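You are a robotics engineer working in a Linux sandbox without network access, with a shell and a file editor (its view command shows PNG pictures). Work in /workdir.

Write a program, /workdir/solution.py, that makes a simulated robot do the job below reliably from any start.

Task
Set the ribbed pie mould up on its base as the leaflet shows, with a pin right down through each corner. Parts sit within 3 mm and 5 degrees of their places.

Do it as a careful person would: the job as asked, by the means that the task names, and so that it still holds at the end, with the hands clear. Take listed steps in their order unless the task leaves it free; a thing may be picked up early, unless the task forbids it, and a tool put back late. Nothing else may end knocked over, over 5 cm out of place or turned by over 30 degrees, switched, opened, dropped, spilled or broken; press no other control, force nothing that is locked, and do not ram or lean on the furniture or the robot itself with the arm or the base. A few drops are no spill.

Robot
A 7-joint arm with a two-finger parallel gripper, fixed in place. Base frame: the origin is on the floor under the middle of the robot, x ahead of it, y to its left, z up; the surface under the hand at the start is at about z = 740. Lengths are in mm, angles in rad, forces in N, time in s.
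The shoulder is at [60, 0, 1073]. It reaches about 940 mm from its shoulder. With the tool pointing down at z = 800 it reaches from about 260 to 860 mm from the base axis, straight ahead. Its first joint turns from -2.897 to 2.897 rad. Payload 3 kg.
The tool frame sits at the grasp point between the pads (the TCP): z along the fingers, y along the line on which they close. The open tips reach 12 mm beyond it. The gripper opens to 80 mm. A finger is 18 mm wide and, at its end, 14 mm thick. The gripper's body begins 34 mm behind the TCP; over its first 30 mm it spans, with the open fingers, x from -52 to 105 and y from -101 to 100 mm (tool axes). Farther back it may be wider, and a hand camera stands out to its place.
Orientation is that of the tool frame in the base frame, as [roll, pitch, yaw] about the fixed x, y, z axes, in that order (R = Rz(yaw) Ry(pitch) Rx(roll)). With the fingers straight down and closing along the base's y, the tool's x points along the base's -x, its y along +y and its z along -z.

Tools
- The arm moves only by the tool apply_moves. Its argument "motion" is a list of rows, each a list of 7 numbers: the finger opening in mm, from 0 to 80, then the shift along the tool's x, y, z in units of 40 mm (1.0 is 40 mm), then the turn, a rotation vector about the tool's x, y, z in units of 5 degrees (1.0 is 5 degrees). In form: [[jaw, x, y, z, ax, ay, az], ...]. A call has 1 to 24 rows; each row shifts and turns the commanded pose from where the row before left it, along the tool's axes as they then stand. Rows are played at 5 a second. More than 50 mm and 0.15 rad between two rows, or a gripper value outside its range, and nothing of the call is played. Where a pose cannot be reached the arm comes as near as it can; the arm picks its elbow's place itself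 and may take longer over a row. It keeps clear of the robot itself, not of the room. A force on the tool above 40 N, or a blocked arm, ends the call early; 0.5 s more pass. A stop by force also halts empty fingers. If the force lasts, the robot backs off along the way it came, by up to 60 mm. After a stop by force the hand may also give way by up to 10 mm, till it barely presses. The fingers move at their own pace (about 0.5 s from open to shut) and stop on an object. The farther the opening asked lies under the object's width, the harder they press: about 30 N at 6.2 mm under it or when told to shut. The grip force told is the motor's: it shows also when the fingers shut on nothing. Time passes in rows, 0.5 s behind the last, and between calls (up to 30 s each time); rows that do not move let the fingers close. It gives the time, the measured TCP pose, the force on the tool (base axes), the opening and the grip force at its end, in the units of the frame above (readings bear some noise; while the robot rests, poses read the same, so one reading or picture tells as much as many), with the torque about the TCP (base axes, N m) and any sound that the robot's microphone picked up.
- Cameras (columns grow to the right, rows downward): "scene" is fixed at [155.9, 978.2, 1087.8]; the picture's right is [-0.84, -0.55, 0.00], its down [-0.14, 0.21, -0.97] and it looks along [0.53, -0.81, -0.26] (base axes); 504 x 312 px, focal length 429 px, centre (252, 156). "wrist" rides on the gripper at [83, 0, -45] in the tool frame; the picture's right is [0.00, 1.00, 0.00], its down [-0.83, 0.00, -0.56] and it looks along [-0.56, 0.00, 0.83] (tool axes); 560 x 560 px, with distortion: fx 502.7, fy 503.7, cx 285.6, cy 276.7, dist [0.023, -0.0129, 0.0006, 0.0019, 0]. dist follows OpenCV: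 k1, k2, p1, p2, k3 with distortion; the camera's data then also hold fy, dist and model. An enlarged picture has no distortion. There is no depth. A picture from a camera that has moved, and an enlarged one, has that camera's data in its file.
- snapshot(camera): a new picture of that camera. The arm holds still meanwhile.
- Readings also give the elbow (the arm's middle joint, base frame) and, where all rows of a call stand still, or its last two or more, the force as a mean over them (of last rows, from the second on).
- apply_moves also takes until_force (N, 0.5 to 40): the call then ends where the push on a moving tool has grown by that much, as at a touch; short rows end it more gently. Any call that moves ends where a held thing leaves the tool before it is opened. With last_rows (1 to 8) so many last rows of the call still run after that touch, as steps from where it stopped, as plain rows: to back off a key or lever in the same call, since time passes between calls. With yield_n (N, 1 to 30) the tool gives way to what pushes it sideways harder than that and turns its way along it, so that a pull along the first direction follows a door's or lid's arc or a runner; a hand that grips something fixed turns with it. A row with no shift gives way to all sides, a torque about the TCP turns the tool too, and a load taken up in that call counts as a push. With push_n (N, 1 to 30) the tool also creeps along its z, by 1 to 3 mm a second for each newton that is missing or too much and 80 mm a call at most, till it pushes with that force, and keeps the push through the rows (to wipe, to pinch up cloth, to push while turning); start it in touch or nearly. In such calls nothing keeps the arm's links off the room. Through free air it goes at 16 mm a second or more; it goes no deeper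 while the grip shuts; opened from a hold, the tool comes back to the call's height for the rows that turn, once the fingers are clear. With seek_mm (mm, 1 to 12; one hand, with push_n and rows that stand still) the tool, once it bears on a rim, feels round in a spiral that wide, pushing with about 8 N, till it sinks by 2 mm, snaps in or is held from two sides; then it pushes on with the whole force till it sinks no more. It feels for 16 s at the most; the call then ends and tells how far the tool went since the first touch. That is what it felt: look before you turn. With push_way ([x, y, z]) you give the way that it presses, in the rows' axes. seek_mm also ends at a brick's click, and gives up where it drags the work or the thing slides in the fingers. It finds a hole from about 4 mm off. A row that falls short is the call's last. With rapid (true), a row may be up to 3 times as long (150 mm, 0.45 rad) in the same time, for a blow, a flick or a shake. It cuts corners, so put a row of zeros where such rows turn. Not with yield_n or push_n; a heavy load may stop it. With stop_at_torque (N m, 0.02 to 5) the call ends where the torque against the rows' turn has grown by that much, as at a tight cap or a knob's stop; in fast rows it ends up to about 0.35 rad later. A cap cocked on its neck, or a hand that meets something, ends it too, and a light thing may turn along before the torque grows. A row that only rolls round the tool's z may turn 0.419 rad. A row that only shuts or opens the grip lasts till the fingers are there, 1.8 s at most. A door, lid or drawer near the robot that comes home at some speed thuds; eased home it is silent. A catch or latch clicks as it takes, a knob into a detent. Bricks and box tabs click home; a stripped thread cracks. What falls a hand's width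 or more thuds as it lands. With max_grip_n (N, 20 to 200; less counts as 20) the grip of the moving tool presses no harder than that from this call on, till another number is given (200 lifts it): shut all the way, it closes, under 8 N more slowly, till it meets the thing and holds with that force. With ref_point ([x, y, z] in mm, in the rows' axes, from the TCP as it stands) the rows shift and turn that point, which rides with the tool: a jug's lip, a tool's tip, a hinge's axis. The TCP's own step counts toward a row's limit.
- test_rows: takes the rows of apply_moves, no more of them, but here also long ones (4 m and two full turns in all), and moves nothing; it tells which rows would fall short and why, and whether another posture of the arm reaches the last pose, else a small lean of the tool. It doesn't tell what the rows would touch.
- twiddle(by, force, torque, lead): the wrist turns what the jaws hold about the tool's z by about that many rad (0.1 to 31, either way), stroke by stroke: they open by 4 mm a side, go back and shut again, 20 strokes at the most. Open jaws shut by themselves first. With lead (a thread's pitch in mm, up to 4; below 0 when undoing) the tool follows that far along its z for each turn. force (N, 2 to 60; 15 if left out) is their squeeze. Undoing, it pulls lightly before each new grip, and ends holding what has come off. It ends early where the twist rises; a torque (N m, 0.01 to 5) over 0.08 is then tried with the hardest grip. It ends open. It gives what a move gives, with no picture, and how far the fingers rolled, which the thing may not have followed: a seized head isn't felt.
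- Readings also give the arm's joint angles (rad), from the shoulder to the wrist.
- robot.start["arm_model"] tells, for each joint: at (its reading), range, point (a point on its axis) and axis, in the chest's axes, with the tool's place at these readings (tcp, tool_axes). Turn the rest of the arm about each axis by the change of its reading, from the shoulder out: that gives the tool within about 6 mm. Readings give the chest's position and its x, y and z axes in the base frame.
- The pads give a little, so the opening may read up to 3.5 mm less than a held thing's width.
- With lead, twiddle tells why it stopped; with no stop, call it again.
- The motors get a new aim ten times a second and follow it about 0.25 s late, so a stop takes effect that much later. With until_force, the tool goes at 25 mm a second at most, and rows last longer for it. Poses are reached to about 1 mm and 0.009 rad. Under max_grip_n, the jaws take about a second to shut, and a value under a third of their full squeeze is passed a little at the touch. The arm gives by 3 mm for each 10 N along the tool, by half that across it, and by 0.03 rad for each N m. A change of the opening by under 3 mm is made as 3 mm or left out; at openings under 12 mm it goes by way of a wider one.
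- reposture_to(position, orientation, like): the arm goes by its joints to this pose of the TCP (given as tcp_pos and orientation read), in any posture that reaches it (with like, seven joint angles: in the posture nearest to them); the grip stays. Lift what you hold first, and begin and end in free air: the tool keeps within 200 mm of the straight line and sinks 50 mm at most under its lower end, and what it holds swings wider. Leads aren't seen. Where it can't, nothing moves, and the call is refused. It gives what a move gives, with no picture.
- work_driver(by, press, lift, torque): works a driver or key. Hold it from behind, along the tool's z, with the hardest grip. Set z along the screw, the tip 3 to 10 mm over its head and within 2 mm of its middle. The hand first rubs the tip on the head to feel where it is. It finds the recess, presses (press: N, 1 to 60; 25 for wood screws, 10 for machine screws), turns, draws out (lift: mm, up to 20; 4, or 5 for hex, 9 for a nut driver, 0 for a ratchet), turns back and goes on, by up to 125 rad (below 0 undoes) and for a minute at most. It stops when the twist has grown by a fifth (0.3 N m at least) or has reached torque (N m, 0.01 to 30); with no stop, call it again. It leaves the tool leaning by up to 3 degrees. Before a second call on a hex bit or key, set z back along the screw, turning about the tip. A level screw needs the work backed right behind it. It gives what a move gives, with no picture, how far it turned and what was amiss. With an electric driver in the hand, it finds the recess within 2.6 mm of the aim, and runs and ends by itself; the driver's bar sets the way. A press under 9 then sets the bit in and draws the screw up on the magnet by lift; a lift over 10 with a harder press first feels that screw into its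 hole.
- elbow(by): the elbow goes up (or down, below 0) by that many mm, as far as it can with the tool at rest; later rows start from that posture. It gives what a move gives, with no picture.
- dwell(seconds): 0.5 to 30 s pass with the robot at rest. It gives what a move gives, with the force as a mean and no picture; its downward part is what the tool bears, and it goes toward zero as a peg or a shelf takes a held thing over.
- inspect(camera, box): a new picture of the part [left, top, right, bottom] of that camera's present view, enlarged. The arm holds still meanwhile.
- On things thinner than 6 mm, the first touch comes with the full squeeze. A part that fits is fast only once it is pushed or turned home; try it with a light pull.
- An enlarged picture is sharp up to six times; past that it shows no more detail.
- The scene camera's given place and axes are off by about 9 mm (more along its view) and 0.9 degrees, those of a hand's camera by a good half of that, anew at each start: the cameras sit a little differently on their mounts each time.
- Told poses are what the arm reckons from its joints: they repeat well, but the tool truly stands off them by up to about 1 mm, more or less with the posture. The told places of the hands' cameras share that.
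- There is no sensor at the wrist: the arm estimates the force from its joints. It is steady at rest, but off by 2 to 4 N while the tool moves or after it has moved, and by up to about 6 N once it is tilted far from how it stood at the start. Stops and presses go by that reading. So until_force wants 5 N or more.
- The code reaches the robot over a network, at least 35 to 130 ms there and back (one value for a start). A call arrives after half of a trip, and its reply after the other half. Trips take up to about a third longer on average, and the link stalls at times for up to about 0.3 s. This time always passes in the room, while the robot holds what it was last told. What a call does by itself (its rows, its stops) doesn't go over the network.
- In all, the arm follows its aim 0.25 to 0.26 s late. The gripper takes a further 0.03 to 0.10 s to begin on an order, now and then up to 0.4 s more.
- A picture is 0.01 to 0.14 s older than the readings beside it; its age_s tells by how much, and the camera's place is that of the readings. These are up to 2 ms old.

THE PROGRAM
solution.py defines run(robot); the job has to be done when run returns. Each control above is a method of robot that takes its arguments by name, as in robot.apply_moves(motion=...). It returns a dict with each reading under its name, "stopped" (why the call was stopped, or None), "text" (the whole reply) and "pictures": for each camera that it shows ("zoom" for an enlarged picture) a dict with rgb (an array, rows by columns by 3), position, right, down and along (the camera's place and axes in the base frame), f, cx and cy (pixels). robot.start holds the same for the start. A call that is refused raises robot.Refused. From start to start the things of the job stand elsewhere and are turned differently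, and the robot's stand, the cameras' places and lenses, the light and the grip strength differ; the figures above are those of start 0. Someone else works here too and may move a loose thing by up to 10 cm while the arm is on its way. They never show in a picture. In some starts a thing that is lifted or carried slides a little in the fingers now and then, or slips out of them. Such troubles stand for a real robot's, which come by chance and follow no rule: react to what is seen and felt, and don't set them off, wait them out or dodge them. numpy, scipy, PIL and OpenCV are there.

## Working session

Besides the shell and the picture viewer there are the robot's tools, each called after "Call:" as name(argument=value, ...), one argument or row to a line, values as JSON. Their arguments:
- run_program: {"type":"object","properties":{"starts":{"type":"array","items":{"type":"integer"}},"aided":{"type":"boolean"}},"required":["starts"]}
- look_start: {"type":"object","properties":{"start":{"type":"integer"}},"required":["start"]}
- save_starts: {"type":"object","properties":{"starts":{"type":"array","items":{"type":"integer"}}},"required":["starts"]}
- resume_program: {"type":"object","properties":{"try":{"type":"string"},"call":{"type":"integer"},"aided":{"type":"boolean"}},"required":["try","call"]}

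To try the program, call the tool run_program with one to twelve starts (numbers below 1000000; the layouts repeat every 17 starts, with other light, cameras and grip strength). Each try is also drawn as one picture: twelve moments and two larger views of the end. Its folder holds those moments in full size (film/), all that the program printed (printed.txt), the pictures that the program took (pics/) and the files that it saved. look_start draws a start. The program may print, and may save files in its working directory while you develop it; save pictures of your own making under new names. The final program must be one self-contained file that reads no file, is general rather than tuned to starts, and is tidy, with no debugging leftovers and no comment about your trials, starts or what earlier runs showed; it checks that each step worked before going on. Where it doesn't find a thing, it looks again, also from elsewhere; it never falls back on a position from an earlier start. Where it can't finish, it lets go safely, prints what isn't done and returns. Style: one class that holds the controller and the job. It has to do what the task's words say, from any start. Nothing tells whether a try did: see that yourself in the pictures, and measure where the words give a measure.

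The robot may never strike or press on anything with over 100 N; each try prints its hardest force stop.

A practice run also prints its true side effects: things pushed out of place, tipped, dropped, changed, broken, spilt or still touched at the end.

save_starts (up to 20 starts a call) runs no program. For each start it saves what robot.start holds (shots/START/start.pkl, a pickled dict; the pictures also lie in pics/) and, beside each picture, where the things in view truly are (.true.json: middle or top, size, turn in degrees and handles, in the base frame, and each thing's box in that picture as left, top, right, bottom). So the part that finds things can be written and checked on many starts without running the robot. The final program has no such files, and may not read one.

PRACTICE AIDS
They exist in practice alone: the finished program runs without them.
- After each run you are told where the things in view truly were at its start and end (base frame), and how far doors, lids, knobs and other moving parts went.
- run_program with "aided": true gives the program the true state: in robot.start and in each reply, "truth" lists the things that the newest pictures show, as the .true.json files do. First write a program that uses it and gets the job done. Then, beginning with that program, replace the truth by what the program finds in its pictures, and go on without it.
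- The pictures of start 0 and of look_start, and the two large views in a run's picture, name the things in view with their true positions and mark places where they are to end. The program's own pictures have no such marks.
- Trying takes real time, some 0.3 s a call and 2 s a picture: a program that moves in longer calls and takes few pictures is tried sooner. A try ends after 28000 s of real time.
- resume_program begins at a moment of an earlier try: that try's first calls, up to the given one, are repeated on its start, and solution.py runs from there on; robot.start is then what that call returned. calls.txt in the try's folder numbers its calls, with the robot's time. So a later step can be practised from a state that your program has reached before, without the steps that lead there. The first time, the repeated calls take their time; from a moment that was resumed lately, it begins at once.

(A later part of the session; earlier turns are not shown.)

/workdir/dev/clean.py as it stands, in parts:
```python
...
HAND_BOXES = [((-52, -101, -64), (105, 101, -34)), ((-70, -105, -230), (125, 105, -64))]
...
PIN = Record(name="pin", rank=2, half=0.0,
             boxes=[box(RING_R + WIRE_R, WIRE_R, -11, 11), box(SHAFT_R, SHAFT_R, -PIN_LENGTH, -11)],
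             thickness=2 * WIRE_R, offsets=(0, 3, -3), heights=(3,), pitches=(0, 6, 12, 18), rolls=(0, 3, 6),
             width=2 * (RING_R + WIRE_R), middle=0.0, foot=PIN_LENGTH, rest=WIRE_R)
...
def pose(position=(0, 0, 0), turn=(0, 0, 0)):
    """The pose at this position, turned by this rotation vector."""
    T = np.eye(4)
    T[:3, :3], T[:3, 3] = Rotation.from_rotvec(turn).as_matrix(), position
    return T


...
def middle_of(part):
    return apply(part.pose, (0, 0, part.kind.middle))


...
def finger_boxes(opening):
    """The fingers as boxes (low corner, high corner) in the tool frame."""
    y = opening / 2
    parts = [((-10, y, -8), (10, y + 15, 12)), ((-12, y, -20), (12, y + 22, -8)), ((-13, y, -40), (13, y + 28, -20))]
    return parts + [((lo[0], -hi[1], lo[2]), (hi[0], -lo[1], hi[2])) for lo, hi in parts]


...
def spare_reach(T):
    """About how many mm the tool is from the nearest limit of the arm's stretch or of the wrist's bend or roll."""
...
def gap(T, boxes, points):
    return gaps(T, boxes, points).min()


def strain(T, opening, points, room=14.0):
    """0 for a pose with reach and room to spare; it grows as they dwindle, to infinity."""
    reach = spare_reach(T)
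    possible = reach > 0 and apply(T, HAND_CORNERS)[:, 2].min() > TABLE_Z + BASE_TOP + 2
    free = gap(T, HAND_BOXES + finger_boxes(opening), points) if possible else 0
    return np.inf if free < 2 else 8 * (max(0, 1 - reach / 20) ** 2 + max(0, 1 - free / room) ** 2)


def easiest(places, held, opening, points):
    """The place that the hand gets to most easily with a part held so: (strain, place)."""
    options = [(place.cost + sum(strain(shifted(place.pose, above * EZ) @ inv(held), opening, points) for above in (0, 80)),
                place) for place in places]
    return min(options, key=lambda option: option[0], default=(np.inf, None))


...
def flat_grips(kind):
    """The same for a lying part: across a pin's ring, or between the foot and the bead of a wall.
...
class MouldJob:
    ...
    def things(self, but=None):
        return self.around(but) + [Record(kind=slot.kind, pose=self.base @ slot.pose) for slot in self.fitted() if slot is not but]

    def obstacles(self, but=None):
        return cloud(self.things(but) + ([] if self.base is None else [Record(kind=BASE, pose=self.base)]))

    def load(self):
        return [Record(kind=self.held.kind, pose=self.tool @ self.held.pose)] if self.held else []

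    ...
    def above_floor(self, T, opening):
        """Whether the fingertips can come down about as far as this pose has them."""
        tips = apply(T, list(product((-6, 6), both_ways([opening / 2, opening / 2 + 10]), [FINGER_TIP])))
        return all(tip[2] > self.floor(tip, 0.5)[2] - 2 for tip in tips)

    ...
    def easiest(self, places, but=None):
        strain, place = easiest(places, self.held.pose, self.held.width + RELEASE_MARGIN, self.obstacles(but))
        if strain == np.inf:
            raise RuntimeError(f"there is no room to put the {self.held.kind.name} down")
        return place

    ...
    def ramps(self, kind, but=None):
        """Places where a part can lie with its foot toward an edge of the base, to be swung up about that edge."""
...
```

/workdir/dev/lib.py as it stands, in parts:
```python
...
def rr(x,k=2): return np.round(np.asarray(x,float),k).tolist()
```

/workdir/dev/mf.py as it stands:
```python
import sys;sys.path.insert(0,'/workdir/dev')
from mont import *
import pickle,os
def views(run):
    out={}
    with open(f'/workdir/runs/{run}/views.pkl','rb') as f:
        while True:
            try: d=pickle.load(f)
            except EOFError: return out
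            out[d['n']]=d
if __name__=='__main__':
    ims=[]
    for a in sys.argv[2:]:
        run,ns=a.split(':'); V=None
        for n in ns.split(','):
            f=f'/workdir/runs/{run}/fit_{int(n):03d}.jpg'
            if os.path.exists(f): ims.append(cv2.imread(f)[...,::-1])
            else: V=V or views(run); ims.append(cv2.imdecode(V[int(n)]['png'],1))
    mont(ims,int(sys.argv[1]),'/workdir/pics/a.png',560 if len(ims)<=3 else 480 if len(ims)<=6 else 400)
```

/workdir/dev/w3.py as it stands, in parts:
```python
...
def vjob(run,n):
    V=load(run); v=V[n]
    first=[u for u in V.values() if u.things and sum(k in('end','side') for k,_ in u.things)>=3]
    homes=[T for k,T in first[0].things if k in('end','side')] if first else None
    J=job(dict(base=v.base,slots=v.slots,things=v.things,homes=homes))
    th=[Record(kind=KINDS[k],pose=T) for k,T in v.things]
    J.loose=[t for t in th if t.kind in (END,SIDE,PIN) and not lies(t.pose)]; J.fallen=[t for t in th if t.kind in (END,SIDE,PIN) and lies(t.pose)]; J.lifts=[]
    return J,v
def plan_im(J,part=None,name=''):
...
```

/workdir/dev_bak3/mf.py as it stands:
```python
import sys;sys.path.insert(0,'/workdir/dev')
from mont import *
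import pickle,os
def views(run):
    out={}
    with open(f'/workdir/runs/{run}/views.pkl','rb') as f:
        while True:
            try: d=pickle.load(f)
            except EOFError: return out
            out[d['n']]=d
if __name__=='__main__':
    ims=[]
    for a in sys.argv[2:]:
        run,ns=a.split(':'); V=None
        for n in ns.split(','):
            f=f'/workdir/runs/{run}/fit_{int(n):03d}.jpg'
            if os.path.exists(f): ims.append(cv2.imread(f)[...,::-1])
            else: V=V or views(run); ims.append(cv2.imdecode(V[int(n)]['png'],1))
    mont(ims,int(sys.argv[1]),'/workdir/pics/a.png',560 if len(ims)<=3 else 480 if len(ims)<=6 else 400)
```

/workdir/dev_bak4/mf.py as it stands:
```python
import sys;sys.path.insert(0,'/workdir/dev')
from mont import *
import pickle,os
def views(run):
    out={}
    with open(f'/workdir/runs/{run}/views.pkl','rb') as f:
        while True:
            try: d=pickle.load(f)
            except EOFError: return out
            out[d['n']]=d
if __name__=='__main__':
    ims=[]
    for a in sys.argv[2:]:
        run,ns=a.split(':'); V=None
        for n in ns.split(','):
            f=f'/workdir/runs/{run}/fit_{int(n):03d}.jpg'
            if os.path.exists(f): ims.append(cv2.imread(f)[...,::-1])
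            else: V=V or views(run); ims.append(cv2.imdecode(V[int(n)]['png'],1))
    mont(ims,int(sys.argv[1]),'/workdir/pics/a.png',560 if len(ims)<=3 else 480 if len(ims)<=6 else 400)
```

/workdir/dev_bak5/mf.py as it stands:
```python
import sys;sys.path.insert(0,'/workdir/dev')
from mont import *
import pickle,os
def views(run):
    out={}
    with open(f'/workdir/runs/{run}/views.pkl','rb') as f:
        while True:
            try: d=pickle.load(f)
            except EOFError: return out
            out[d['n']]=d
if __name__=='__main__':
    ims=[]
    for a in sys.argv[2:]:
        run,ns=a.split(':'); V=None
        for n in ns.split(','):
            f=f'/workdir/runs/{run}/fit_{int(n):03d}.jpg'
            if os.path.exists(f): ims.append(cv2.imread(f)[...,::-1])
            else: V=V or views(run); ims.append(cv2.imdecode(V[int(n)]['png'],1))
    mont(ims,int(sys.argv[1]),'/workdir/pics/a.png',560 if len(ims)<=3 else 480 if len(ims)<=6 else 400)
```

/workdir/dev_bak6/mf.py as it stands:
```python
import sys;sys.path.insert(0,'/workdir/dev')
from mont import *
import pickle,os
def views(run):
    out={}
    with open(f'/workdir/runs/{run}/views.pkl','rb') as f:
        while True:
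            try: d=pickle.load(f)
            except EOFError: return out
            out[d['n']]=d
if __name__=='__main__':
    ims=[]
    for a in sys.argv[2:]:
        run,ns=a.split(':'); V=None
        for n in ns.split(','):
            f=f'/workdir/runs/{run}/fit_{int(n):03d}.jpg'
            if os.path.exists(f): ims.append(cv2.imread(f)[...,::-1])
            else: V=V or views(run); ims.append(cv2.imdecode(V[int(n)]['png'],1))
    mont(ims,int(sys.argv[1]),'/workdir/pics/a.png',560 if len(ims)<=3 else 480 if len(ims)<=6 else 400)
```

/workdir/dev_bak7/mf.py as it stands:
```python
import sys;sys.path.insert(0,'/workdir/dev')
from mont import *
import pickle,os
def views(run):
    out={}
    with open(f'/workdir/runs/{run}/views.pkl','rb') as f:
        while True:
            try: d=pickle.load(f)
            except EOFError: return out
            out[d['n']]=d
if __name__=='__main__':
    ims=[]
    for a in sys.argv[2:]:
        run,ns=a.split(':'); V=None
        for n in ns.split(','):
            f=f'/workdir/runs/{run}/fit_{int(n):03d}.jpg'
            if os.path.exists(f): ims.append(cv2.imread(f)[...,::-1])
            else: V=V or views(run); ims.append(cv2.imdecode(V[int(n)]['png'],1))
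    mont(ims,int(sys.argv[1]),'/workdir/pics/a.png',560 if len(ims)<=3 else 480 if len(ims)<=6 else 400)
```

Call:
run_program(
  starts=[0,2,5,6,8,12],
  aided=true,
)

```text
start 0: the program ran to its end; ended at 1425 s after 801 calls; force stops 0; side effects: pm side0 is still touched; picture: runs/043_start0/film.png
truly, at the start (base frame, mm): mould base middle [560.0, 241.0, 744.0], turned -21.0 degrees; mould end middle [440.0, 73.0, 771.0], turned -92.0 degrees; mould side middle [533.0, 512.0, 771.0], turned -56.0 degrees; mould end middle [580.0, 19.0, 771.0], turned -94.0 degrees; mould side middle [705.0, 503.0, 771.0], turned -89.0 degrees; brass ring pin middle [675.0, 61.0, 790.0], turned -77.0 degrees; brass ring pin middle [686.0, 18.0, 790.0], turned -77.0 degrees; brass ring pin middle [695.0, -26.0, 790.0], turned -77.0 degrees; brass ring pin middle [706.0, -70.0, 790.0], turned -77.0 degrees
truly, at the end (base frame, mm): mould base middle [560.0, 241.0, 744.0], turned -21.0 degrees; mould end middle [475.0, 274.0, 774.0], turned -111.0 degrees; mould side middle [532.0, 23.0, 771.0], turned 87.0 degrees; mould end middle [391.0, 75.0, 771.0], turned 88.0 degrees; mould side middle [533.0, 511.0, 771.0], turned 124.0 degrees; brass ring pin middle [675.0, 62.0, 790.0], turned -77.0 degrees; brass ring pin middle [612.0, 230.0, 750.0], turned -148.0 degrees; brass ring pin middle [706.0, -70.0, 790.0], turned -77.0 degrees; brass ring pin middle [482.0, 585.0, 784.0], turned 124.0 degrees; pin holder middle [690.0, -5.0, 758.0], turned -77.0 degrees; leaflet middle [884.0, 286.0, 873.0], turned -99.0 degrees
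Setback: the pin slipped out of the fingers.
Setback: not all parts sit where they were put.
EXC KeyError('dev call cap')
SCORE 1/8 worst [278.2, 72.0, 90.0]
dev drops 0

start 2: the program ran to its end; ended at 863 s after 529 calls; force stops 0; side effects: none; picture: runs/043_start2/film.png
truly, at the start (base frame, mm): mould base middle [620.0, 324.0, 744.0], turned 177.0 degrees; mould end middle [536.0, 180.0, 771.0], turned -123.0 degrees; mould side middle [455.0, 500.0, 771.0], turned -54.0 degrees; mould end middle [555.0, 60.0, 771.0], turned -64.0 degrees; mould side middle [683.0, 592.0, 771.0], turned -113.0 degrees; brass ring pin middle [676.0, 153.0, 790.0], turned -78.0 degrees; brass ring pin middle [686.0, 109.0, 790.0], turned -78.0 degrees; brass ring pin middle [695.0, 65.0, 790.0], turned -78.0 degrees; brass ring pin middle [706.0, 22.0, 790.0], turned -78.0 degrees; pin holder middle [690.0, 86.0, 758.0], turned -78.0 degrees
truly, at the end (base frame, mm): mould base middle [620.0, 326.0, 744.0], turned 176.0 degrees; mould end middle [529.0, 331.0, 774.0], turned -94.0 degrees; mould side middle [616.0, 289.0, 774.0], turned -4.0 degrees; mould end middle [709.0, 319.0, 774.0], turned 85.0 degrees; mould side middle [622.0, 362.0, 774.0], turned 176.0 degrees; brass ring pin middle [705.0, 283.0, 787.0], turned -5.0 degrees; brass ring pin middle [526.0, 296.0, 787.0], turned -4.0 degrees; brass ring pin middle [532.0, 367.0, 787.0], turned 176.0 degrees; brass ring pin middle [712.0, 356.0, 787.0], turned 176.0 degrees; pin holder middle [690.0, 87.0, 758.0], turned -77.0 degrees; leaflet middle [943.0, 361.0, 873.0], turned -102.0 degrees
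Setback: the pin slipped out of the fingers.
The mould is set up.
SCORE 8/8 worst [2.4, 1.0, 2.0]
dev drops 0

start 5: the program ran to its end; ended at 854 s after 506 calls; force stops 0; side effects: none; picture: runs/043_start5/film.png
truly, at the start (base frame, mm): mould base middle [542.0, 292.0, 744.0], turned 134.0 degrees; mould end middle [502.0, 79.0, 771.0], turned -98.0 degrees; mould side middle [557.0, 590.0, 771.0], turned -105.0 degrees; mould end middle [647.0, 69.0, 771.0], turned -86.0 degrees; mould side middle [645.0, 601.0, 771.0], turned -84.0 degrees; brass ring pin middle [779.0, 129.0, 790.0], turned -117.0 degrees; brass ring pin middle [759.0, 89.0, 790.0], turned -117.0 degrees; brass ring pin middle [738.0, 49.0, 790.0], turned -117.0 degrees; brass ring pin middle [718.0, 9.0, 790.0], turned -117.0 degrees; pin holder middle [747.0, 69.0, 758.0], turned -117.0 degrees
truly, at the end (base frame, mm): mould base middle [542.0, 292.0, 744.0], turned 134.0 degrees; mould end middle [605.0, 226.0, 774.0], turned -136.0 degrees; mould side middle [569.0, 316.0, 774.0], turned -47.0 degrees; mould end middle [481.0, 357.0, 774.0], turned -136.0 degrees; mould side middle [517.0, 266.0, 774.0], turned -46.0 degrees; brass ring pin middle [578.0, 201.0, 787.0], turned -47.0 degrees; brass ring pin middle [506.0, 382.0, 787.0], turned 134.0 degrees; brass ring pin middle [455.0, 331.0, 787.0], turned -47.0 degrees; brass ring pin middle [631.0, 251.0, 787.0], turned 133.0 degrees; pin holder middle [748.0, 69.0, 758.0], turned -117.0 degrees
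Setback: the pin slipped out of the fingers.
The mould is set up.
SCORE 8/8 worst [1.6, 1.0, 2.0]
dev drops 0

start 6: the program ran to its end; ended at 413 s after 268 calls; force stops 0; side effects: none; picture: runs/043_start6/film.png
truly, at the start (base frame, mm): mould base middle [593.0, 174.0, 744.0], turned 88.0 degrees; mould end middle [730.0, -53.0, 771.0], turned -83.0 degrees; mould side middle [610.0, 406.0, 771.0], turned -72.0 degrees; mould end middle [672.0, -43.0, 771.0], turned -83.0 degrees; mould side middle [785.0, 356.0, 771.0], turned -129.0 degrees; brass ring pin middle [853.0, 110.0, 790.0], turned -114.0 degrees; brass ring pin middle [835.0, 68.0, 790.0], turned -114.0 degrees; brass ring pin middle [817.0, 27.0, 790.0], turned -114.0 degrees; brass ring pin middle [799.0, -14.0, 790.0], turned -114.0 degrees
truly, at the end (base frame, mm): mould base middle [593.0, 174.0, 744.0], turned 88.0 degrees; mould end middle [596.0, 264.0, 774.0], turned 178.0 degrees; mould side middle [629.0, 174.0, 774.0], turned -92.0 degrees; mould end middle [590.0, 84.0, 774.0], turned -2.0 degrees; mould side middle [557.0, 176.0, 774.0], turned -92.0 degrees; brass ring pin middle [560.0, 266.0, 787.0], turned -92.0 degrees; brass ring pin middle [632.0, 264.0, 787.0], turned -92.0 degrees; brass ring pin middle [626.0, 84.0, 787.0], turned -92.0 degrees; brass ring pin middle [554.0, 86.0, 787.0], turned 88.0 degrees; pin holder middle [827.0, 46.0, 758.0], turned -116.0 degrees
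The mould is set up.
SCORE 8/8 worst [1.3, 0.0, 2.0]
dev drops 0

start 8: the program ran to its end; ended at 1138 s after 667 calls; force stops 0; side effects: none; picture: runs/043_start8/film.png
truly, at the start (base frame, mm): mould base middle [698.0, 116.0, 744.0], turned -21.0 degrees; mould end middle [428.0, 34.0, 771.0], turned -103.0 degrees; mould side middle [561.0, 373.0, 771.0], turned -86.0 degrees; mould end middle [515.0, -53.0, 771.0], turned -98.0 degrees; mould side middle [640.0, 419.0, 771.0], turned -82.0 degrees; brass ring pin middle [712.0, -43.0, 790.0], turned -86.0 degrees; brass ring pin middle [716.0, -88.0, 790.0], turned -86.0 degrees; brass ring pin middle [718.0, -133.0, 790.0], turned -86.0 degrees; brass ring pin middle [722.0, -177.0, 790.0], turned -86.0 degrees; pin holder middle [716.0, -111.0, 758.0], turned -86.0 degrees
truly, at the end (base frame, mm): mould base middle [698.0, 116.0, 744.0], turned -21.0 degrees; mould end middle [614.0, 148.0, 774.0], turned -110.0 degrees; mould side middle [709.0, 150.0, 774.0], turned -21.0 degrees; mould end middle [782.0, 84.0, 774.0], turned -110.0 degrees; mould side middle [686.0, 82.0, 774.0], turned 159.0 degrees; brass ring pin middle [770.0, 50.0, 787.0], turned -21.0 degrees; brass ring pin middle [602.0, 113.0, 787.0], turned 159.0 degrees; brass ring pin middle [625.0, 181.0, 787.0], turned 159.0 degrees; brass ring pin middle [794.0, 118.0, 787.0], turned 159.0 degrees; pin holder middle [716.0, -110.0, 758.0], turned -86.0 degrees; leaflet middle [959.0, 136.0, 873.0], turned -88.0 degrees
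Setback: the end did not go into the groove.
Setback: the end did not go into the groove.
Setback: the end slipped out of the fingers.
Setback: the side slipped out of the fingers.
Setback: the pin slipped out of the fingers.
Setback: the pin slipped out of the fingers.
Setback: the side slipped out of the fingers.
Setback: the pin is not where it was.
Setback: the pin is not where it was.
The mould is set up.
SCORE 8/8 worst [2.1, 1.0, 1.0]
dev drops 0

start 12: the program ran to its end; ended at 853 s after 456 calls; force stops 0; side effects: none; picture: runs/043_start12/film.png
truly, at the start (base frame, mm): mould base middle [589.0, 232.0, 744.0], turned 163.0 degrees; mould end middle [453.0, 5.0, 771.0], turned -115.0 degrees; mould side middle [489.0, 438.0, 771.0], turned -64.0 degrees; mould end middle [578.0, -5.0, 771.0], turned -76.0 degrees; mould side middle [746.0, 411.0, 771.0], turned -91.0 degrees; brass ring pin middle [725.0, 20.0, 790.0], turned -92.0 degrees; brass ring pin middle [724.0, -25.0, 790.0], turned -92.0 degrees; brass ring pin middle [722.0, -70.0, 790.0], turned -92.0 degrees; brass ring pin middle [721.0, -115.0, 790.0], turned -92.0 degrees
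truly, at the end (base frame, mm): mould base middle [590.0, 237.0, 744.0], turned 163.0 degrees; mould end middle [504.0, 263.0, 774.0], turned -106.0 degrees; mould side middle [600.0, 272.0, 774.0], turned -17.0 degrees; mould end middle [676.0, 211.0, 774.0], turned 75.0 degrees; mould side middle [580.0, 203.0, 774.0], turned -17.0 degrees; brass ring pin middle [666.0, 176.0, 787.0], turned -17.0 degrees; brass ring pin middle [494.0, 229.0, 787.0], turned -17.0 degrees; brass ring pin middle [686.0, 245.0, 787.0], turned -16.0 degrees; brass ring pin middle [513.0, 298.0, 787.0], turned 163.0 degrees; pin holder middle [722.0, -48.0, 758.0], turned -92.0 degrees; leaflet middle [904.0, 327.0, 873.0], turned -82.0 degrees
Setback: the end slipped out of the fingers.
Setback: the end slipped out of the fingers.
Setback: the pin slipped out of the fingers.
Setback: the pin slipped out of the fingers.
The mould is set up.
SCORE 8/8 worst [1.5, 2.0, 2.0]
dev drops 0
```

```bash
cd /workdir; for s in 0 2 5 6 8 12; do echo "== $s"; python dev/tr.py 043_start$s | cut -c1-1500; done
```

```text
== 0
 calibrate@1 seek@55 survey@56 pick end@77 take@84 v21 ** DEV DROP at row 1
 check@131 pick end@139 take@146 check@192 pick side@202 take@209 check@255 pick side@267 take@274 check@322 pick pin@336 take@346 check@391 pick pin@407 take@417 check@465 pick pin@483 take@493 v63 ** DEV DROP at row 1
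 regroup@510 check@511 <pin [612 223 750] -160 90> v66 ! check: not all parts sit where they were put
 regroup@535 check@536 seek@555 {[pin [623 192 750]]} grip=None make_room@583 take_out@584 take@589 set_aside@608 grip=None make_room@628 take_out@629 take@634 set_aside@649 grip=None make_room@667 take_out@668 take@673 set_aside@689 grip=None make_room@707 take_out@708 take@713 set_aside@728 <pin [612 230 750] -148 90> grip=None make_room@747 clear_away side@748 take@756 set_aside@771 grip=None make_room@789 clear_away side@790 take@797 set_aside@811 grip=None make_room@829 clear_away side@830 take@837 set_aside@851 grip=None make_room@869 clear_away side@870 take@877 set_aside@891 grip=None make_room@909 clear_away side@910 take@917 set_aside@931 grip=None make_room@949 clear_away side@950 take@957 set_aside@977 grip=None make_room@995 clear_away side@996 take@1003 set_aside@1017 grip=None make_room@1035 clear_away side@1036 take@1043 set_aside@1057 grip=None make_room@1075 clear_away side@1076 take@1083 set_aside@1097 grip=None make_room@1115 clear_away side@1116 take@1123 set_aside@1138 grip=None make_room@1156 clear_away side@1157 take@1164 set_aside@1178 grip=None make_room@1196 clear_away side@1197 take@1204 set_aside@1218 grip=None make_room@1236 clear_away side@1237 take@1244 set_aside@1258 grip=None make_room@1276 clear_away side@1277 take@1284 set_aside@1298 grip=None make_room@1316 clear_away side@1317 take@1324 set_aside@1338 grip=None make_room@1356 clear_away side@1357 take@1364 set_aside@1378 grip=None make_room@1396 clear_away side@1397 take@1404 set_aside@14
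 v212 if s.calls > 800: raise KeyError('dev call cap')
 v212 KeyError: 'dev call cap'

== 2
 calibrate@1 seek@55 survey@56 pick end@77 take@84 v21 ** DEV DROP at row 1
 check@134 pick end@142 take@149 check@191 pick side@201 take@208 check@253 pick side@265 take@272 check@314 pick pin@328 take@338 check@382 pick pin@398 take@408 v56 ** DEV DROP at row 1
 regroup@428 check@429 <pin [662 296 750] -87 90> seek@449 {[pin [696 298 751]]} grip=None make_room@476 take_out@477 take@482 set_aside@499 grip=None make_room@519 take_out@520 take@525 set_aside@539 grip=None make_room@557 take_out@558 take@563 set_aside@583 grip=None make_room@601 take_out@602 take@607 set_aside@622 <pin [659 299 750] -87 90> stand_up@641 take@642 let_go@656 seek@665 <pin [670 451 742] -68 90> {[pin [701 463 742]]} pick end@689 take@696 check@741 pick side@750 take@757 check@803 pick side@814 take@821 check@866 grip=None rake pin@885 pick pin@886 take@896 <pin [654 483 742] -54 90> {[pin [681 503 741]]} check@987 stand_up@1006 take@1007 raise_pin@1026 swing_up@1027 <pin [549 239 793] 177 15> check@1068 pick pin@1086 take@1096 check@1139 pick pin@1164 take@1174 check@1219
== 5
 calibrate@1 seek@55 survey@56 pick end@77 take@84 v21 ** DEV DROP at row 1
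 check@130 pick end@138 take@145 check@186 pick side@197 take@205 check@251 pick side@263 take@270 check@316 pick pin@330 take@340 check@383 pick pin@399 take@409 check@454 pick pin@472 take@482 v63 ** DEV DROP at row 1
 regroup@501 check@502 <pin [537 295 750] -176 90> seek@523 {[pin [540 262 751]]} grip=None make_room@550 take_out@551 take@556 set_aside@573 grip=None make_room@593 take_out@594 take@599 set_aside@618 grip=None make_room@638 take_out@639 take@644 set_aside@659 grip=None make_room@677 take_out@678 take@683 set_aside@699 stand_up@717 take@718 let_go@732 seek@741 <pin [813 299 742] 97 90> {[pin [781 295 742]]} pick side@765 take@773 check@819 pick side@830 take@837 check@879 stand_up@896 take@897 raise_pin@917 swing_up@918 <pin [616 347 796] -46 15> check@960 pick pin@976 take@986 check@1032 pick pin@1049 take@1059 check@1103 pick pin@1122 take@1132 check@1180
== 6
 calibrate@1 seek@55 survey@56 pick end@78 take@85 v21 ** DEV DROP at row 1
 check@132 pick end@141 take@148 check@192 pick side@203 take@210 check@257 pick side@269 take@276 check@323 pick pin@337 take@347 check@390 pick pin@406 take@416 check@465 pick pin@483 take@493 check@539 pick pin@559 take@569 check@615
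== 8
 calibrate@1 seek@55 survey@56 pick end@77 take@84 v21 ** DEV DROP at row 1
 v25 ! put_wall: the end did not go into the groove
 regroup@131 check@133 v30 ! put_wall: the end did not go into the groove
 regroup@166 check@168 set_aside@175 v34 ! set_aside: the end slipped out of the fingers
 regroup@198 check@201 seek@208 pick end@212 take@219 check@264 pick end@272 take@279 check@321 pick side@331 take@338 check@384 pick side@396 take@403 v61 ! hover: the side slipped out of the fingers
 regroup@422 check@425 seek@438 pick side@442 take@449 check@495 pick pin@509 take@519 check@562 pick pin@578 take@588 v81 ! hover: the pin slipped out of the fingers
 regroup@610 check@611 <pin [740 4 746] -162 84> seek@631 {[pin [731 35 750]]} grip=None rake pin@661 pick pin@662 take@672 <pin [658 -15 742] -83 90> {[pin [627 -19 741]]} v95 ** DEV DROP at row 1
 regroup@725 check@726 <pin [692 127 755] 160 83> {[pin [627 -19 741]]} seek@746 {[pin [627 -19 741] pin [718 117 761]]} stand_up@773 take@774 raise_pin@793 swing_up@794 <pin [556 160 796] -114 16> {[pin [718 117 761]]} grip=None make_room@809 set_aside@810 grip=None make_room@831 take_out@832 take@837 set_aside@856 grip=None make_room@876 take_out@877 take@882 set_aside@898 v112 ! set_aside: the side slipped out of the fingers
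 regroup@904 check@907 {[pin [718 117 761]]} seek@920 {[pin [718 117 761]]} grip=None make_room@928 take_out@929 take@934 set_aside@949 stand_up@967 take@968 let_go@980 seek@989 <pin [613 -88 747] -9 83> {[pin [580 -83 751]]} pick side@1013 take@1021 check@1069 pick side@1080 take@1087 check@1130 stand_up@1147 take@1148 v140 ! take: the pin is not where it was
 regroup@1154 check@1157 seek@1175 {[pin [580 -84 751]]} stand_up@1202 take@1203 v147 ! take: the pin is not where it was
 regroup@1209 check@1212 seek@1230 {[pin [581 -83 751]]} rake pin@1255 pick pin@1256 take@1266 <pin [616 -73 742] 73 90> {[pin [585 -63 741]]} check@1347 stand_up@1367 take@1368 raise_pin@1387 swing_up@1388 <pin [564 177 794] 69 15> check@1429 pick pin@1446 take@1456 check@1506 pick pin@1526 take@1536 check@1582
== 12
 calibrate@1 seek@55 survey@56 pick end@77 take@85 v21 ** DEV DROP at row 1
 v21 ! hover: the end slipped out of the fingers
 regroup@108 check@111 <end [718 127 748] 22 99> seek@118 {[end [718 127 748]]} grip=None drag end@145 seek@154 <end [697 87 746] 23 91> {[end [697 87 747]]} grip=None drag end@182 seek@192 <end [539 88 746] 23 91> {[end [539 87 746]]} stand_up@218 take@219 raise_wall@238 swing_up@252 v36 ! raise_wall: the end slipped out of the fingers
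 regroup@262 check@265 <end [599 193 754] -23 90> seek@273 {[end [600 193 754]]} stand_up@298 take@299 raise_wall@318 swing_up@332 check@376 pick end@384 take@391 check@434 pick side@444 take@451 check@497 pick side@509 take@516 check@562 pick pin@576 take@586 check@635 pick pin@656 take@666 regroup@682 check@683 <pin [603 120 742] -121 90> seek@703 {[pin [575 136 742]]} grip=None rake pin@732 pick pin@733 take@743 v90 ! take: the pin slipped out of the fingers
 regroup@760 check@763 {[pin [575 136 742]]} seek@782 {[pin [575 136 742]]} grip=None rake pin@797 pick pin@798 take@808 <pin [544 79 742] -76 90> {[pin [513 71 741]]} check@887 stand_up@909 take@910 raise_pin@929 swing_up@930 <pin [555 151 795] -16 15> check@970 pick pin@990 take@1000 check@1043
```

```bash
cd /workdir; sed -n 510,556p runs/043_start0/trace.txt | cut -c1-170 | sed 's/ q \[.*\] / /'; python dev/mf.py 3 043_start0:64,65,66
```

```text
> regroup
> check
  #227 t373.6 travel<look_from rows 14 [558.7, 219.9, 963.1] F [0.4, 1.0, -0.9] op 80.0  
  TRUTH brass ring pin [612.0, 223.0, 750.0] -160.0 90
  look v64 #228
   fit track_base v64 mould_outline sup 0.75 n 674 d [-0.09, 0.12, 0.02] [0.0, 0.0, -0.03] eff 0.0
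   fit track_base v64 box_outline sup 0.97 n 67 d [-0.05, -0.06, -0.06] [0.0, 0.0, -0.02] eff 0.0
   fit seated v64 wall_outline sup 0.62 n 42 d [0.55, 0.31, -0.0] [-0.01, -0.01, 0.76] eff 1.2
   fit seated v64 wall_outline sup 0.67 n 45 d [0.08, -1.21, 0.0] [-0.01, -0.0, -0.13] eff 0.0
   fit seated v64 wall_outline sup 0.50 n 242 d [0.22, -0.48, 0.12] [0.03, -0.01, -0.1] eff 0.5
   fit seated v64 wall_outline sup 0.62 n 276 d [-0.62, 0.53, 0.07] [-0.06, -0.04, -0.01] eff 0.8
   fit ring_at v64 ring_outline sup 0.89 n 62 d [0.54, 0.5, -0.46] [0.0, 0.0, 0.18] eff 0.3
   fit ring_at v64 ring_outline sup 0.45 n 62 d [0.02, 1.43, -0.51] [0.0, 0.0, 4.99] eff 1.4
  #229 t375.5 travel<look_from rows 3 [541.1, 176.8, 952.5] F [-1.7, 1.6, 0.6] op 80.0  
  look v65 #230
   fit track_base v65 mould_outline sup 0.67 n 687 d [0.24, -0.03, 0.12] [0.0, 0.0, 0.01] eff 0.0
   fit track_base v65 box_outline sup 1.00 n 72 d [0.07, -0.09, -0.21] [0.0, 0.0, -0.01] eff 0.2
   fit ring_at v65 ring_outline sup 0.91 n 62 d [-0.36, 1.43, -0.95] [0.0, 0.0, 5.99] eff 1.8
  #231 t377.4 travel<look_from rows 5 [572.5, 258.5, 963.4] F [0.3, 0.6, 0.6] op 80.0  
  look v66 #232
   fit track_base v66 mould_outline sup 0.86 n 762 d [-0.31, -0.0, 0.06] [0.0, 0.0, 0.03] eff 0.0
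   fit track_base v66 box_outline sup 0.97 n 124 d [0.25, 0.16, 0.35] [0.0, 0.0, 0.03] eff 0.5
   fit ring_at v66 ring_outline sup 0.93 n 62 d [-0.18, 1.54, 0.03] [0.0, 0.0, 5.12] eff 1.4
! check: not all parts sit where they were put
! regroup: not all parts sit where they were put
> regroup
> check
  #233 t379.8 travel<look_from rows 3 [557.9, 221.0, 962.8] F [-3.1, 0.4, -1.0] op 80.0  
  look v67 #234
   fit track_base v67 mould_outline sup 0.74 n 759 d [-0.22, -0.38, -0.01] [0.0, 0.0, -0.03] eff 0.0
   fit track_base v67 box_outline sup 0.99 n 67 d [0.09, 0.01, -0.09] [0.0, 0.0, 0.03] eff 0.0
   fit seated v67 wall_outline sup 0.67 n 46 d [0.58, 0.38, 0.0] [0.0, -0.01, 0.71] eff 1.2
   fit seated v67 wall_outline sup 0.52 n 45 d [0.13, -0.94, 0.03] [0.07, -0.0, -0.09] eff 1.0
   fit seated v67 wall_outline sup 0.48 n 245 d [0.15, -0.46, 0.15] [0.03, -0.01, -0.19] eff 0.5
   fit seated v67 wall_outline sup 0.50 n 358 d [-0.67, 0.58, 0.12] [0.01, -0.01, -0.06] eff 1.0
   fit ring_at v67 ring_outline sup 0.97 n 62 d [0.11, 0.48, -0.41] [0.0, 0.0, -0.14] eff 0.2
  seat [-0.38, 0.58, 0.0] 0.71 tilt [0.0, -0.01]
  seat [0.94, 0.13, 0.03] -0.09 tilt [0.07, -0.0]
  seat [0.15, -0.46, 0.15] -0.19 tilt [-0.01, -0.03]
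  seat [-0.67, 0.58, 0.12] -0.06 tilt [-0.01, -0.01]
  seat [0.11, 0.48, -0.41] -0.14 tilt [0.0, 0.0]
   fit ring_at v67 ring_outline sup 0.46 n 62 d [-0.51, 1.87, -0.25] [0.0, 0.0, 11.42] eff 2.7
   fit ring_at v67 ring_outline sup 0.00 n 62 d [0.0, -0.0, 0.0] [0.0, 0.0, 0.0] eff 0.0
   fit ring_at v67 ring_outline sup 0.18 n 62 d [-0.06, -0.33, 0.04] [0.0, 0.0, 141.44] eff 0.1
  loose [('pin', [675.0, 61.0, 822.0]), ('pin', [631.0, 174.0, 819.0])] fallen [] leaflet True
> seek
> count_pins
```

View /workdir/pics/a.png

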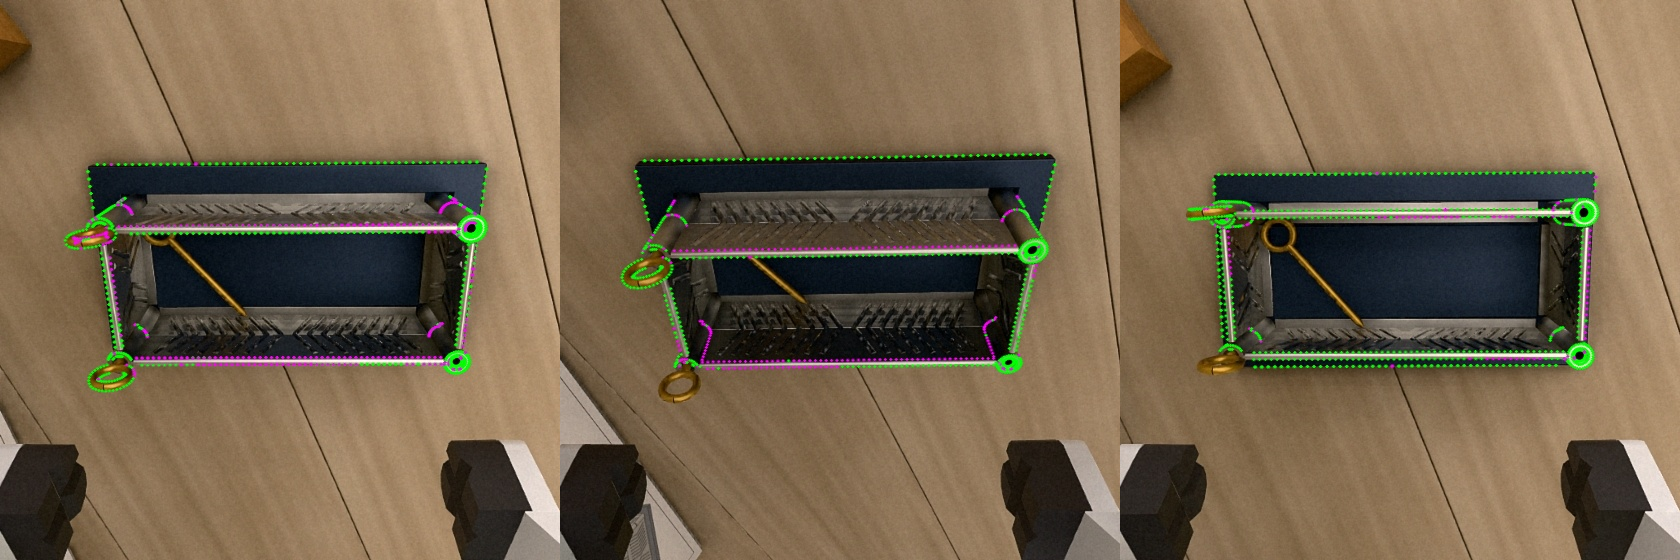

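```bash
cd /workdir; sed -n 728,790p runs/043_start0/trace.txt | grep -v "fit \|inhand\|#" | cut -c1-200; cat dev/t16.py | head -30; cat > /tmp/a.py <<'E'
import sys; sys.path.insert(0,'/workdir/dev')
from w3 import *
V=load('043_start0')
for n in (92,93,94,100):
    J,v=vjob('043_start0',n)
    part=J.fallen[0]; R=J.ramps(PIN,but=part); pts=J.obstacles(but=part)
    print(n,len(R),[rr(r.cost,1) for r in R], rr(middle_of(part)), [ (p.kind.name,rr(middle_of(p),0)) for p in J.things()])
    for g in flat_grips(PIN):
        T=part.pose@g.hand
        print('   ',rr(g.cost,1),rr(strain(T,31,pts),1),rr(gap(T,HAND_BOXES+finger_boxes(31),pts),1),rr(spare_reach(T),0),J.above_floor(T,31), rr(easiest(R,g.held,34,pts)[0],1))
    break
cv2.imwrite('/workdir/pics/a.png',plan_im(J,part)[...,::-1])
E
python /tmp/a.py
```

```text
> set_aside
> free_spots end
  n 18 cpu 0.0
  TRUTH brass ring pin [612.0, 230.0, 750.0] -148.0 90
> release
> ramps pin
  n 15 cpu 0.0
> plan_grip  
  grip None cpu 0.0
> make_room 
> clear_away side
  TRUTH mould end [391.0, 75.0, 771.0] 88.0 0
> free_spots side
  n 16 cpu 0.0
> plan_grip  
  grip ([532.0, 53.0, 789.0], [-30.0, 0.0, 50.0], 'lean', [-0.0, 0.0, 0.0], 'reach', 30.05, 'op', 23.6) cpu 2.7
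> take 
   settled [[-0.11, 0.45, 0.07]]
> set_aside
> free_spots side
  n 18 cpu 0.0
> release
> ramps pin
  n 15 cpu 0.0
> plan_grip  
  grip None cpu 0.0
> make_room 
> clear_away side
# offline: what rescue would do for the recorded landings; draws a plan of those named
from lib import *
exec(open('/workdir/dev/p5_job.py').read())
def job(c):
    J=MouldJob.__new__(MouldJob); J.base=c['base']; J.table=J.base[2,3]; J.held=None; J.fallen=[]; J.strokes=[]
    J.slots=[Record(kind=kind, place=upright(at, yaw), pose=None) for kind, at, yaw in ([(END, (x_, 0, GROOVE_FLOOR), np.pi / 2) for x_ in (-CORNER_X, CORNER_X)]+ [(SIDE, (0, y, GROOVE_FLOOR), 0) for y in (-CORNER_Y, CORNER_Y)]+ [(PIN, (x_, y, GROOVE_FLOOR + PIN_LENGTH), 0) for x_ in (-CORNER_X, CORNER_X) for y in (-CORNER_Y, CORNER_Y)])]
    for s,p in zip(J.slots,c['slots']): s.pose=p
    th=[Record(kind=KINDS[k],pose=T) for k,T in c['things']]
    J.holder=[t for t in th if t.kind is HOLDER][0]; J.leaflet=([t for t in th if t.kind is LEAFLET]+[None])[0]; J.loose=[t for t in th if t.kind is PIN]
    J.homes=c['homes'] or [J.base]
    return J
def px(p): return np.int32(np.c_[(750-p[:,1])*0.5,(1100-p[:,0])*0.5])
if __name__=='__main__':
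  ims=[]
  for c in pickle.load(open('landings.pkl','rb')):
    if sys.argv[1:] and c['name'] not in sys.argv[1:]: continue
    J=job(c); part=Record(kind=PIN,pose=c['pin']); J.fallen=[part]; out=[]; t=time.time()
    im=np.full((420,480,3),255,np.uint8)
    for q in px(J.obstacles(but=part)): cv2.circle(im,tuple(q),1,(90,90,90),-1)
    for q in px(np.array([T[:3,3] for T in J.homes])): cv2.circle(im,tuple(q),4,(0,160,0),1)
    for r in J.ramps(PIN,but=part): cv2.circle(im,tuple(px(r.pose[None,:3,3])[0]),2,(0,0,255),-1)
    cv2.circle(im,tuple(px(SHOULDER[None])[0]),400,(200,200,200)); cv2.putText(im,c['name'],(5,15),0,0.5,(0,0,0))
    for k in range(7):
        a,b=px(apply(part.pose,[(0,0,0),(0,0,-77)])); col=(255,0,0) if k==0 else (255,160,0); cv2.line(im,tuple(a),tuple(b),col,2); cv2.circle(im,tuple(a),5,col,2)
        if J.plan_lift(part): out.append('LIFT'); break
        b=J.best_stroke(part,J.rake_strokes)
        if not b: out.append('NONE'); break
        J.strokes.append(b); part=Record(kind=PIN,pose=b.end); part.pose[2,3]=J.floor(b.end[:3,3])[2]+2.2; J.fallen=[part]; out.append('s')
    print(c['name'],''.join(out),rr(time.time()-t,0),end=' | '); ims.append(im)
  if sys.argv[1:]: cv2.imwrite('/workdir/pics/a.png',np.vstack([np.hstack((ims+[ims[0]*0]*2)[i:i+3]) for i in range(0,len(ims),3)])[...,::-1])Traceback (most recent call last):
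  File "/tmp/a.py", line 7, in <module>
    print(n,len(R),[rr(r.cost,1) for r in R], rr(middle_of(part)), [ (p.kind.name,rr(middle_of(p),0)) for p in J.things()])
                                                                                     ~~~~~~~~~^^^
  File "<string>", line 102, in middle_of
AttributeError: 'types.SimpleNamespace' object has no attribute 'middle'
```

```bash
cd /workdir; sed -i 's/\[ (p.kind.name,rr(middle_of(p),0)) for p in J.things()\]/[ (p.kind.name,rr(p.pose[:3,3],0)) for p in J.things()]/' /tmp/a.py; python /tmp/a.py
```

```text
92 15 [5.7, 5.2, 5.8, 1.1, 0.5, 0.0, 1.1, 0.5, 0.0, 0.5, 1.1, 0.5, 0.0, 0.5, 1.1] [623.2, 192.04, 750.1] [('pin', [631.0, 174.0, 819.0]), ('pin', [675.0, 63.0, 822.0]), ('pin', [706.0, -70.0, 822.0]), ('end', [392.0, 76.0, 739.0]), ('side', [531.0, 23.0, 740.0]), ('side', [533.0, 512.0, 739.0]), ('pin', [623.0, 192.0, 750.0]), ('pin holder', [690.0, -4.0, 739.0]), ('leaflet', [791.0, 300.0, 740.0]), ('end', [475.0, 274.0, 743.0])]
    0.0 inf 0.0 196.0 True 5.2
    0.0 inf 0.0 22.0 True inf
    0.0 inf 0.0 196.0 True 5.2
    0.0 inf 0.0 82.0 True inf
    1.9 inf 0.0 183.0 True 5.2
    1.9 inf 0.0 182.0 True 5.2
    1.9 inf 0.0 22.0 True 6.2
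    1.9 inf 0.0 23.0 True 1.8
    1.9 inf 0.0 180.0 True 5.2
    1.9 inf 0.0 182.0 True 5.2
    1.9 inf 0.0 82.0 True 6.2
    1.9 inf 0.0 83.0 True 1.8
    3.5 inf 0.0 164.0 True inf
    3.5 inf 0.0 22.0 True 5.2
    3.5 inf 0.0 175.0 True inf
    3.5 inf 0.0 82.0 True 5.2
```

```bash
cd /workdir; sed -n 98,198p runs/043_start8/trace.txt | grep -v "track_base" | cut -c1-150 | sed 's/ q \[.*\] / /' | head -70; python dev/mf.py 3 043_start8:22,23,28
```

```text
  #48 t73.8 glide<lift rows 4 [427.7, 32.9, 825.6] F [0.2, -1.3, 0.0] op 3.4  
  #49 t75.0 glide<lift rows 3 [427.4, 32.9, 876.6] F [0.4, -0.9, -0.3] op 3.4  
  #50 t77.9 travel<reach rows 11 [817.9, 59.0, 852.4] F [0.8, -0.9, 0.2] op 3.4  
  #51 t78.9 glide<put_wall rows 2 [817.6, 59.9, 802.8] F [0.6, -1.3, 0.9] op 3.4  
  ** DEV DROP at row 1
  #52 t81.7 put_wall<put_in rows 9 [817.5, 60.2, 803.4] F [0.4, -0.1, 1.5] op 2.5  
> put_wall
> hover  
  #53 t83.2 travel<reach rows 4 [782.1, 82.7, 872.1] F [0.5, -1.0, -0.2] op 2.7  
  look v22 #54
   inhand truth-est [-8.4, 0.7, -13.0] tilt 1 yaw 0.2
   fit measure_held v22 wall_outline sup 0.31 n 249 d [-12.02, -0.7, -19.66] [-0.56, 8.44, -0.24] eff 3.3
  #55 t88.7 glide<put_wall rows 6 [783.3, 83.4, 811.0] F [0.9, -1.0, 0.2] op 2.5 STOP stopped in row 6: the fo
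  #56 t89.9 glide<rise rows 3 [782.6, 82.8, 819.1] F [0.1, -1.1, -1.3] op 2.5  
  TRUTH mould end [779.0, 75.0, 787.0] -112.0 0
  look v23 #57
   inhand truth-est [-8.5, 1.0, -12.9] tilt 0 yaw -0.4
   fit measure_held v23 wall_outline sup 0.30 n 260 d [-15.1, 0.04, -19.12] [0.24, 11.41, -0.22] eff 0.9
  #58 t93.2 glide<put_wall rows 2 [783.4, 83.0, 810.9] F [-0.6, -0.2, 0.7] op 2.5 STOP stopped in row 2: the f
  #59 t94.4 glide<rise rows 3 [782.7, 82.5, 818.9] F [1.3, -1.9, -0.9] op 2.5  
  look v24 #60
   inhand truth-est [-8.6, 0.9, -13.7] tilt 1 yaw 0.1
   fit measure_held v24 wall_outline sup 0.32 n 252 d [-12.17, 0.25, -19.17] [0.46, 8.22, -0.23] eff 2.6
  #61 t98.0 glide<put_wall rows 2 [783.0, 82.7, 810.8] F [1.6, -1.8, 1.7] op 2.5 STOP stopped in row 2: the fo
  #62 t99.2 glide<rise rows 3 [782.8, 82.5, 818.6] F [0.4, 0.1, -0.7] op 2.5  
  look v25 #63
   inhand truth-est [-9.5, 1.0, -13.7] tilt 0 yaw 0.3
   fit measure_held v25 wall_outline sup 0.29 n 264 d [-15.27, 0.41, -19.19] [0.58, 11.62, -0.22] eff 1.9
   height 25.48 xy [-0.3, -0.0]
  #64 t101.9 glide<put_wall rows 1 [783.0, 82.6, 818.3] F [0.2, -1.2, -0.7] op 2.5  
! put_wall: the end did not go into the groove
> regroup
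  #65 t103.7 glide<rise rows 6 [782.6, 82.3, 890.5] F [0.7, -1.8, 0.0] op 2.5  
> check
  #66 t105.6 travel<look_from rows 6 [710.3, 145.1, 990.0] F [0.7, -0.9, 1.0] op 2.5  
  look v26 #67
   inhand truth-est [-9.1, 0.9, -13.0] tilt 15 yaw 0.2
  loose [('pin', [721.0, -179.0, 823.0]), ('pin', [718.0, -134.0, 823.0]), ('pin', [715.0, -89.0, 823.0]), ('pin', [712.0, -44.0, 823.0]), ('end', [51
> put_wall
> hover  
  #68 t107.6 travel<reach rows 6 [782.7, 83.3, 873.0] F [0.2, -1.4, -0.2] op 2.5  
  look v27 #69
   inhand truth-est [-7.8, 0.6, -16.7] tilt 2 yaw -0.1
   fit measure_held v27 wall_outline sup 0.27 n 201 d [-10.17, 0.01, -13.68] [0.01, 8.51, -0.11] eff 0.4
  #70 t113.0 glide<put_wall rows 6 [782.7, 83.6, 814.7] F [0.1, -1.2, 0.3] op 2.5 STOP stopped in row 6: the f
  #71 t114.0 glide<rise rows 2 [781.7, 83.2, 822.8] F [0.3, -2.5, -1.0] op 2.5  
  look v28 #72
   inhand truth-est [-9.0, 0.9, -15.3] tilt 1 yaw 0.4
   fit measure_held v28 wall_outline sup 0.25 n 200 d [-10.84, 0.23, -13.3] [0.28, 9.03, -0.11] eff 1.0
  #73 t117.3 glide<put_wall rows 2 [782.3, 82.5, 813.0] F [0.0, -0.7, 1.4] op 2.5 STOP stopped in row 2: the f
  #74 t118.3 glide<rise rows 2 [782.2, 82.5, 821.4] F [-0.3, -1.0, -0.9] op 2.5  
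  look v29 #75
   inhand truth-est [-9.7, 1.2, -15.1] tilt 1 yaw 0.4
   fit measure_held v29 wall_outline sup 0.22 n 196 d [-10.02, 0.02, -10.74] [0.1, 8.59, -0.03] eff 0.3
  #76 t121.7 glide<put_wall rows 2 [782.8, 83.0, 811.8] F [0.7, -1.3, 0.2] op 2.5 STOP stopped in row 2: the f
  #77 t122.9 glide<rise rows 3 [782.9, 82.5, 820.0] F [0.8, -1.6, -1.4] op 2.5  
  look v30 #78
   inhand truth-est [-10.9, 1.3, -14.9] tilt 3 yaw 0.0
   fit measure_held v30 wall_outline sup 0.24 n 186 d [-14.47, 0.16, -4.78] [-0.24, 14.71, -0.1] eff 0.6
   height 26.79 xy [-0.54, 0.15]
  #79 t125.5 glide<put_wall rows 1 [781.9, 82.4, 820.2] F [-0.4, -1.0, -0.8] op 2.5  
! put_wall: the end did not go into the groove
> regroup
  #80 t127.2 glide<rise rows 6 [781.7, 81.8, 890.3] F [0.2, -1.1, -0.6] op 2.5  
> check
  #81 t129.2 travel<look_from rows 6 [710.1, 145.4, 989.8] F [1.4, -1.2, 0.3] op 2.5  
  look v31 #82
   inhand truth-est [-10.5, 1.4, -14.2] tilt 17 yaw -0.2
  loose [('pin', [721.0, -179.0, 823.0]), ('pin', [718.0, -134.0, 823.0]), ('pin', [715.0, -89.0, 823.0]), ('pin', [712.0, -44.0, 823.0]), ('end', [51
> set_aside
```

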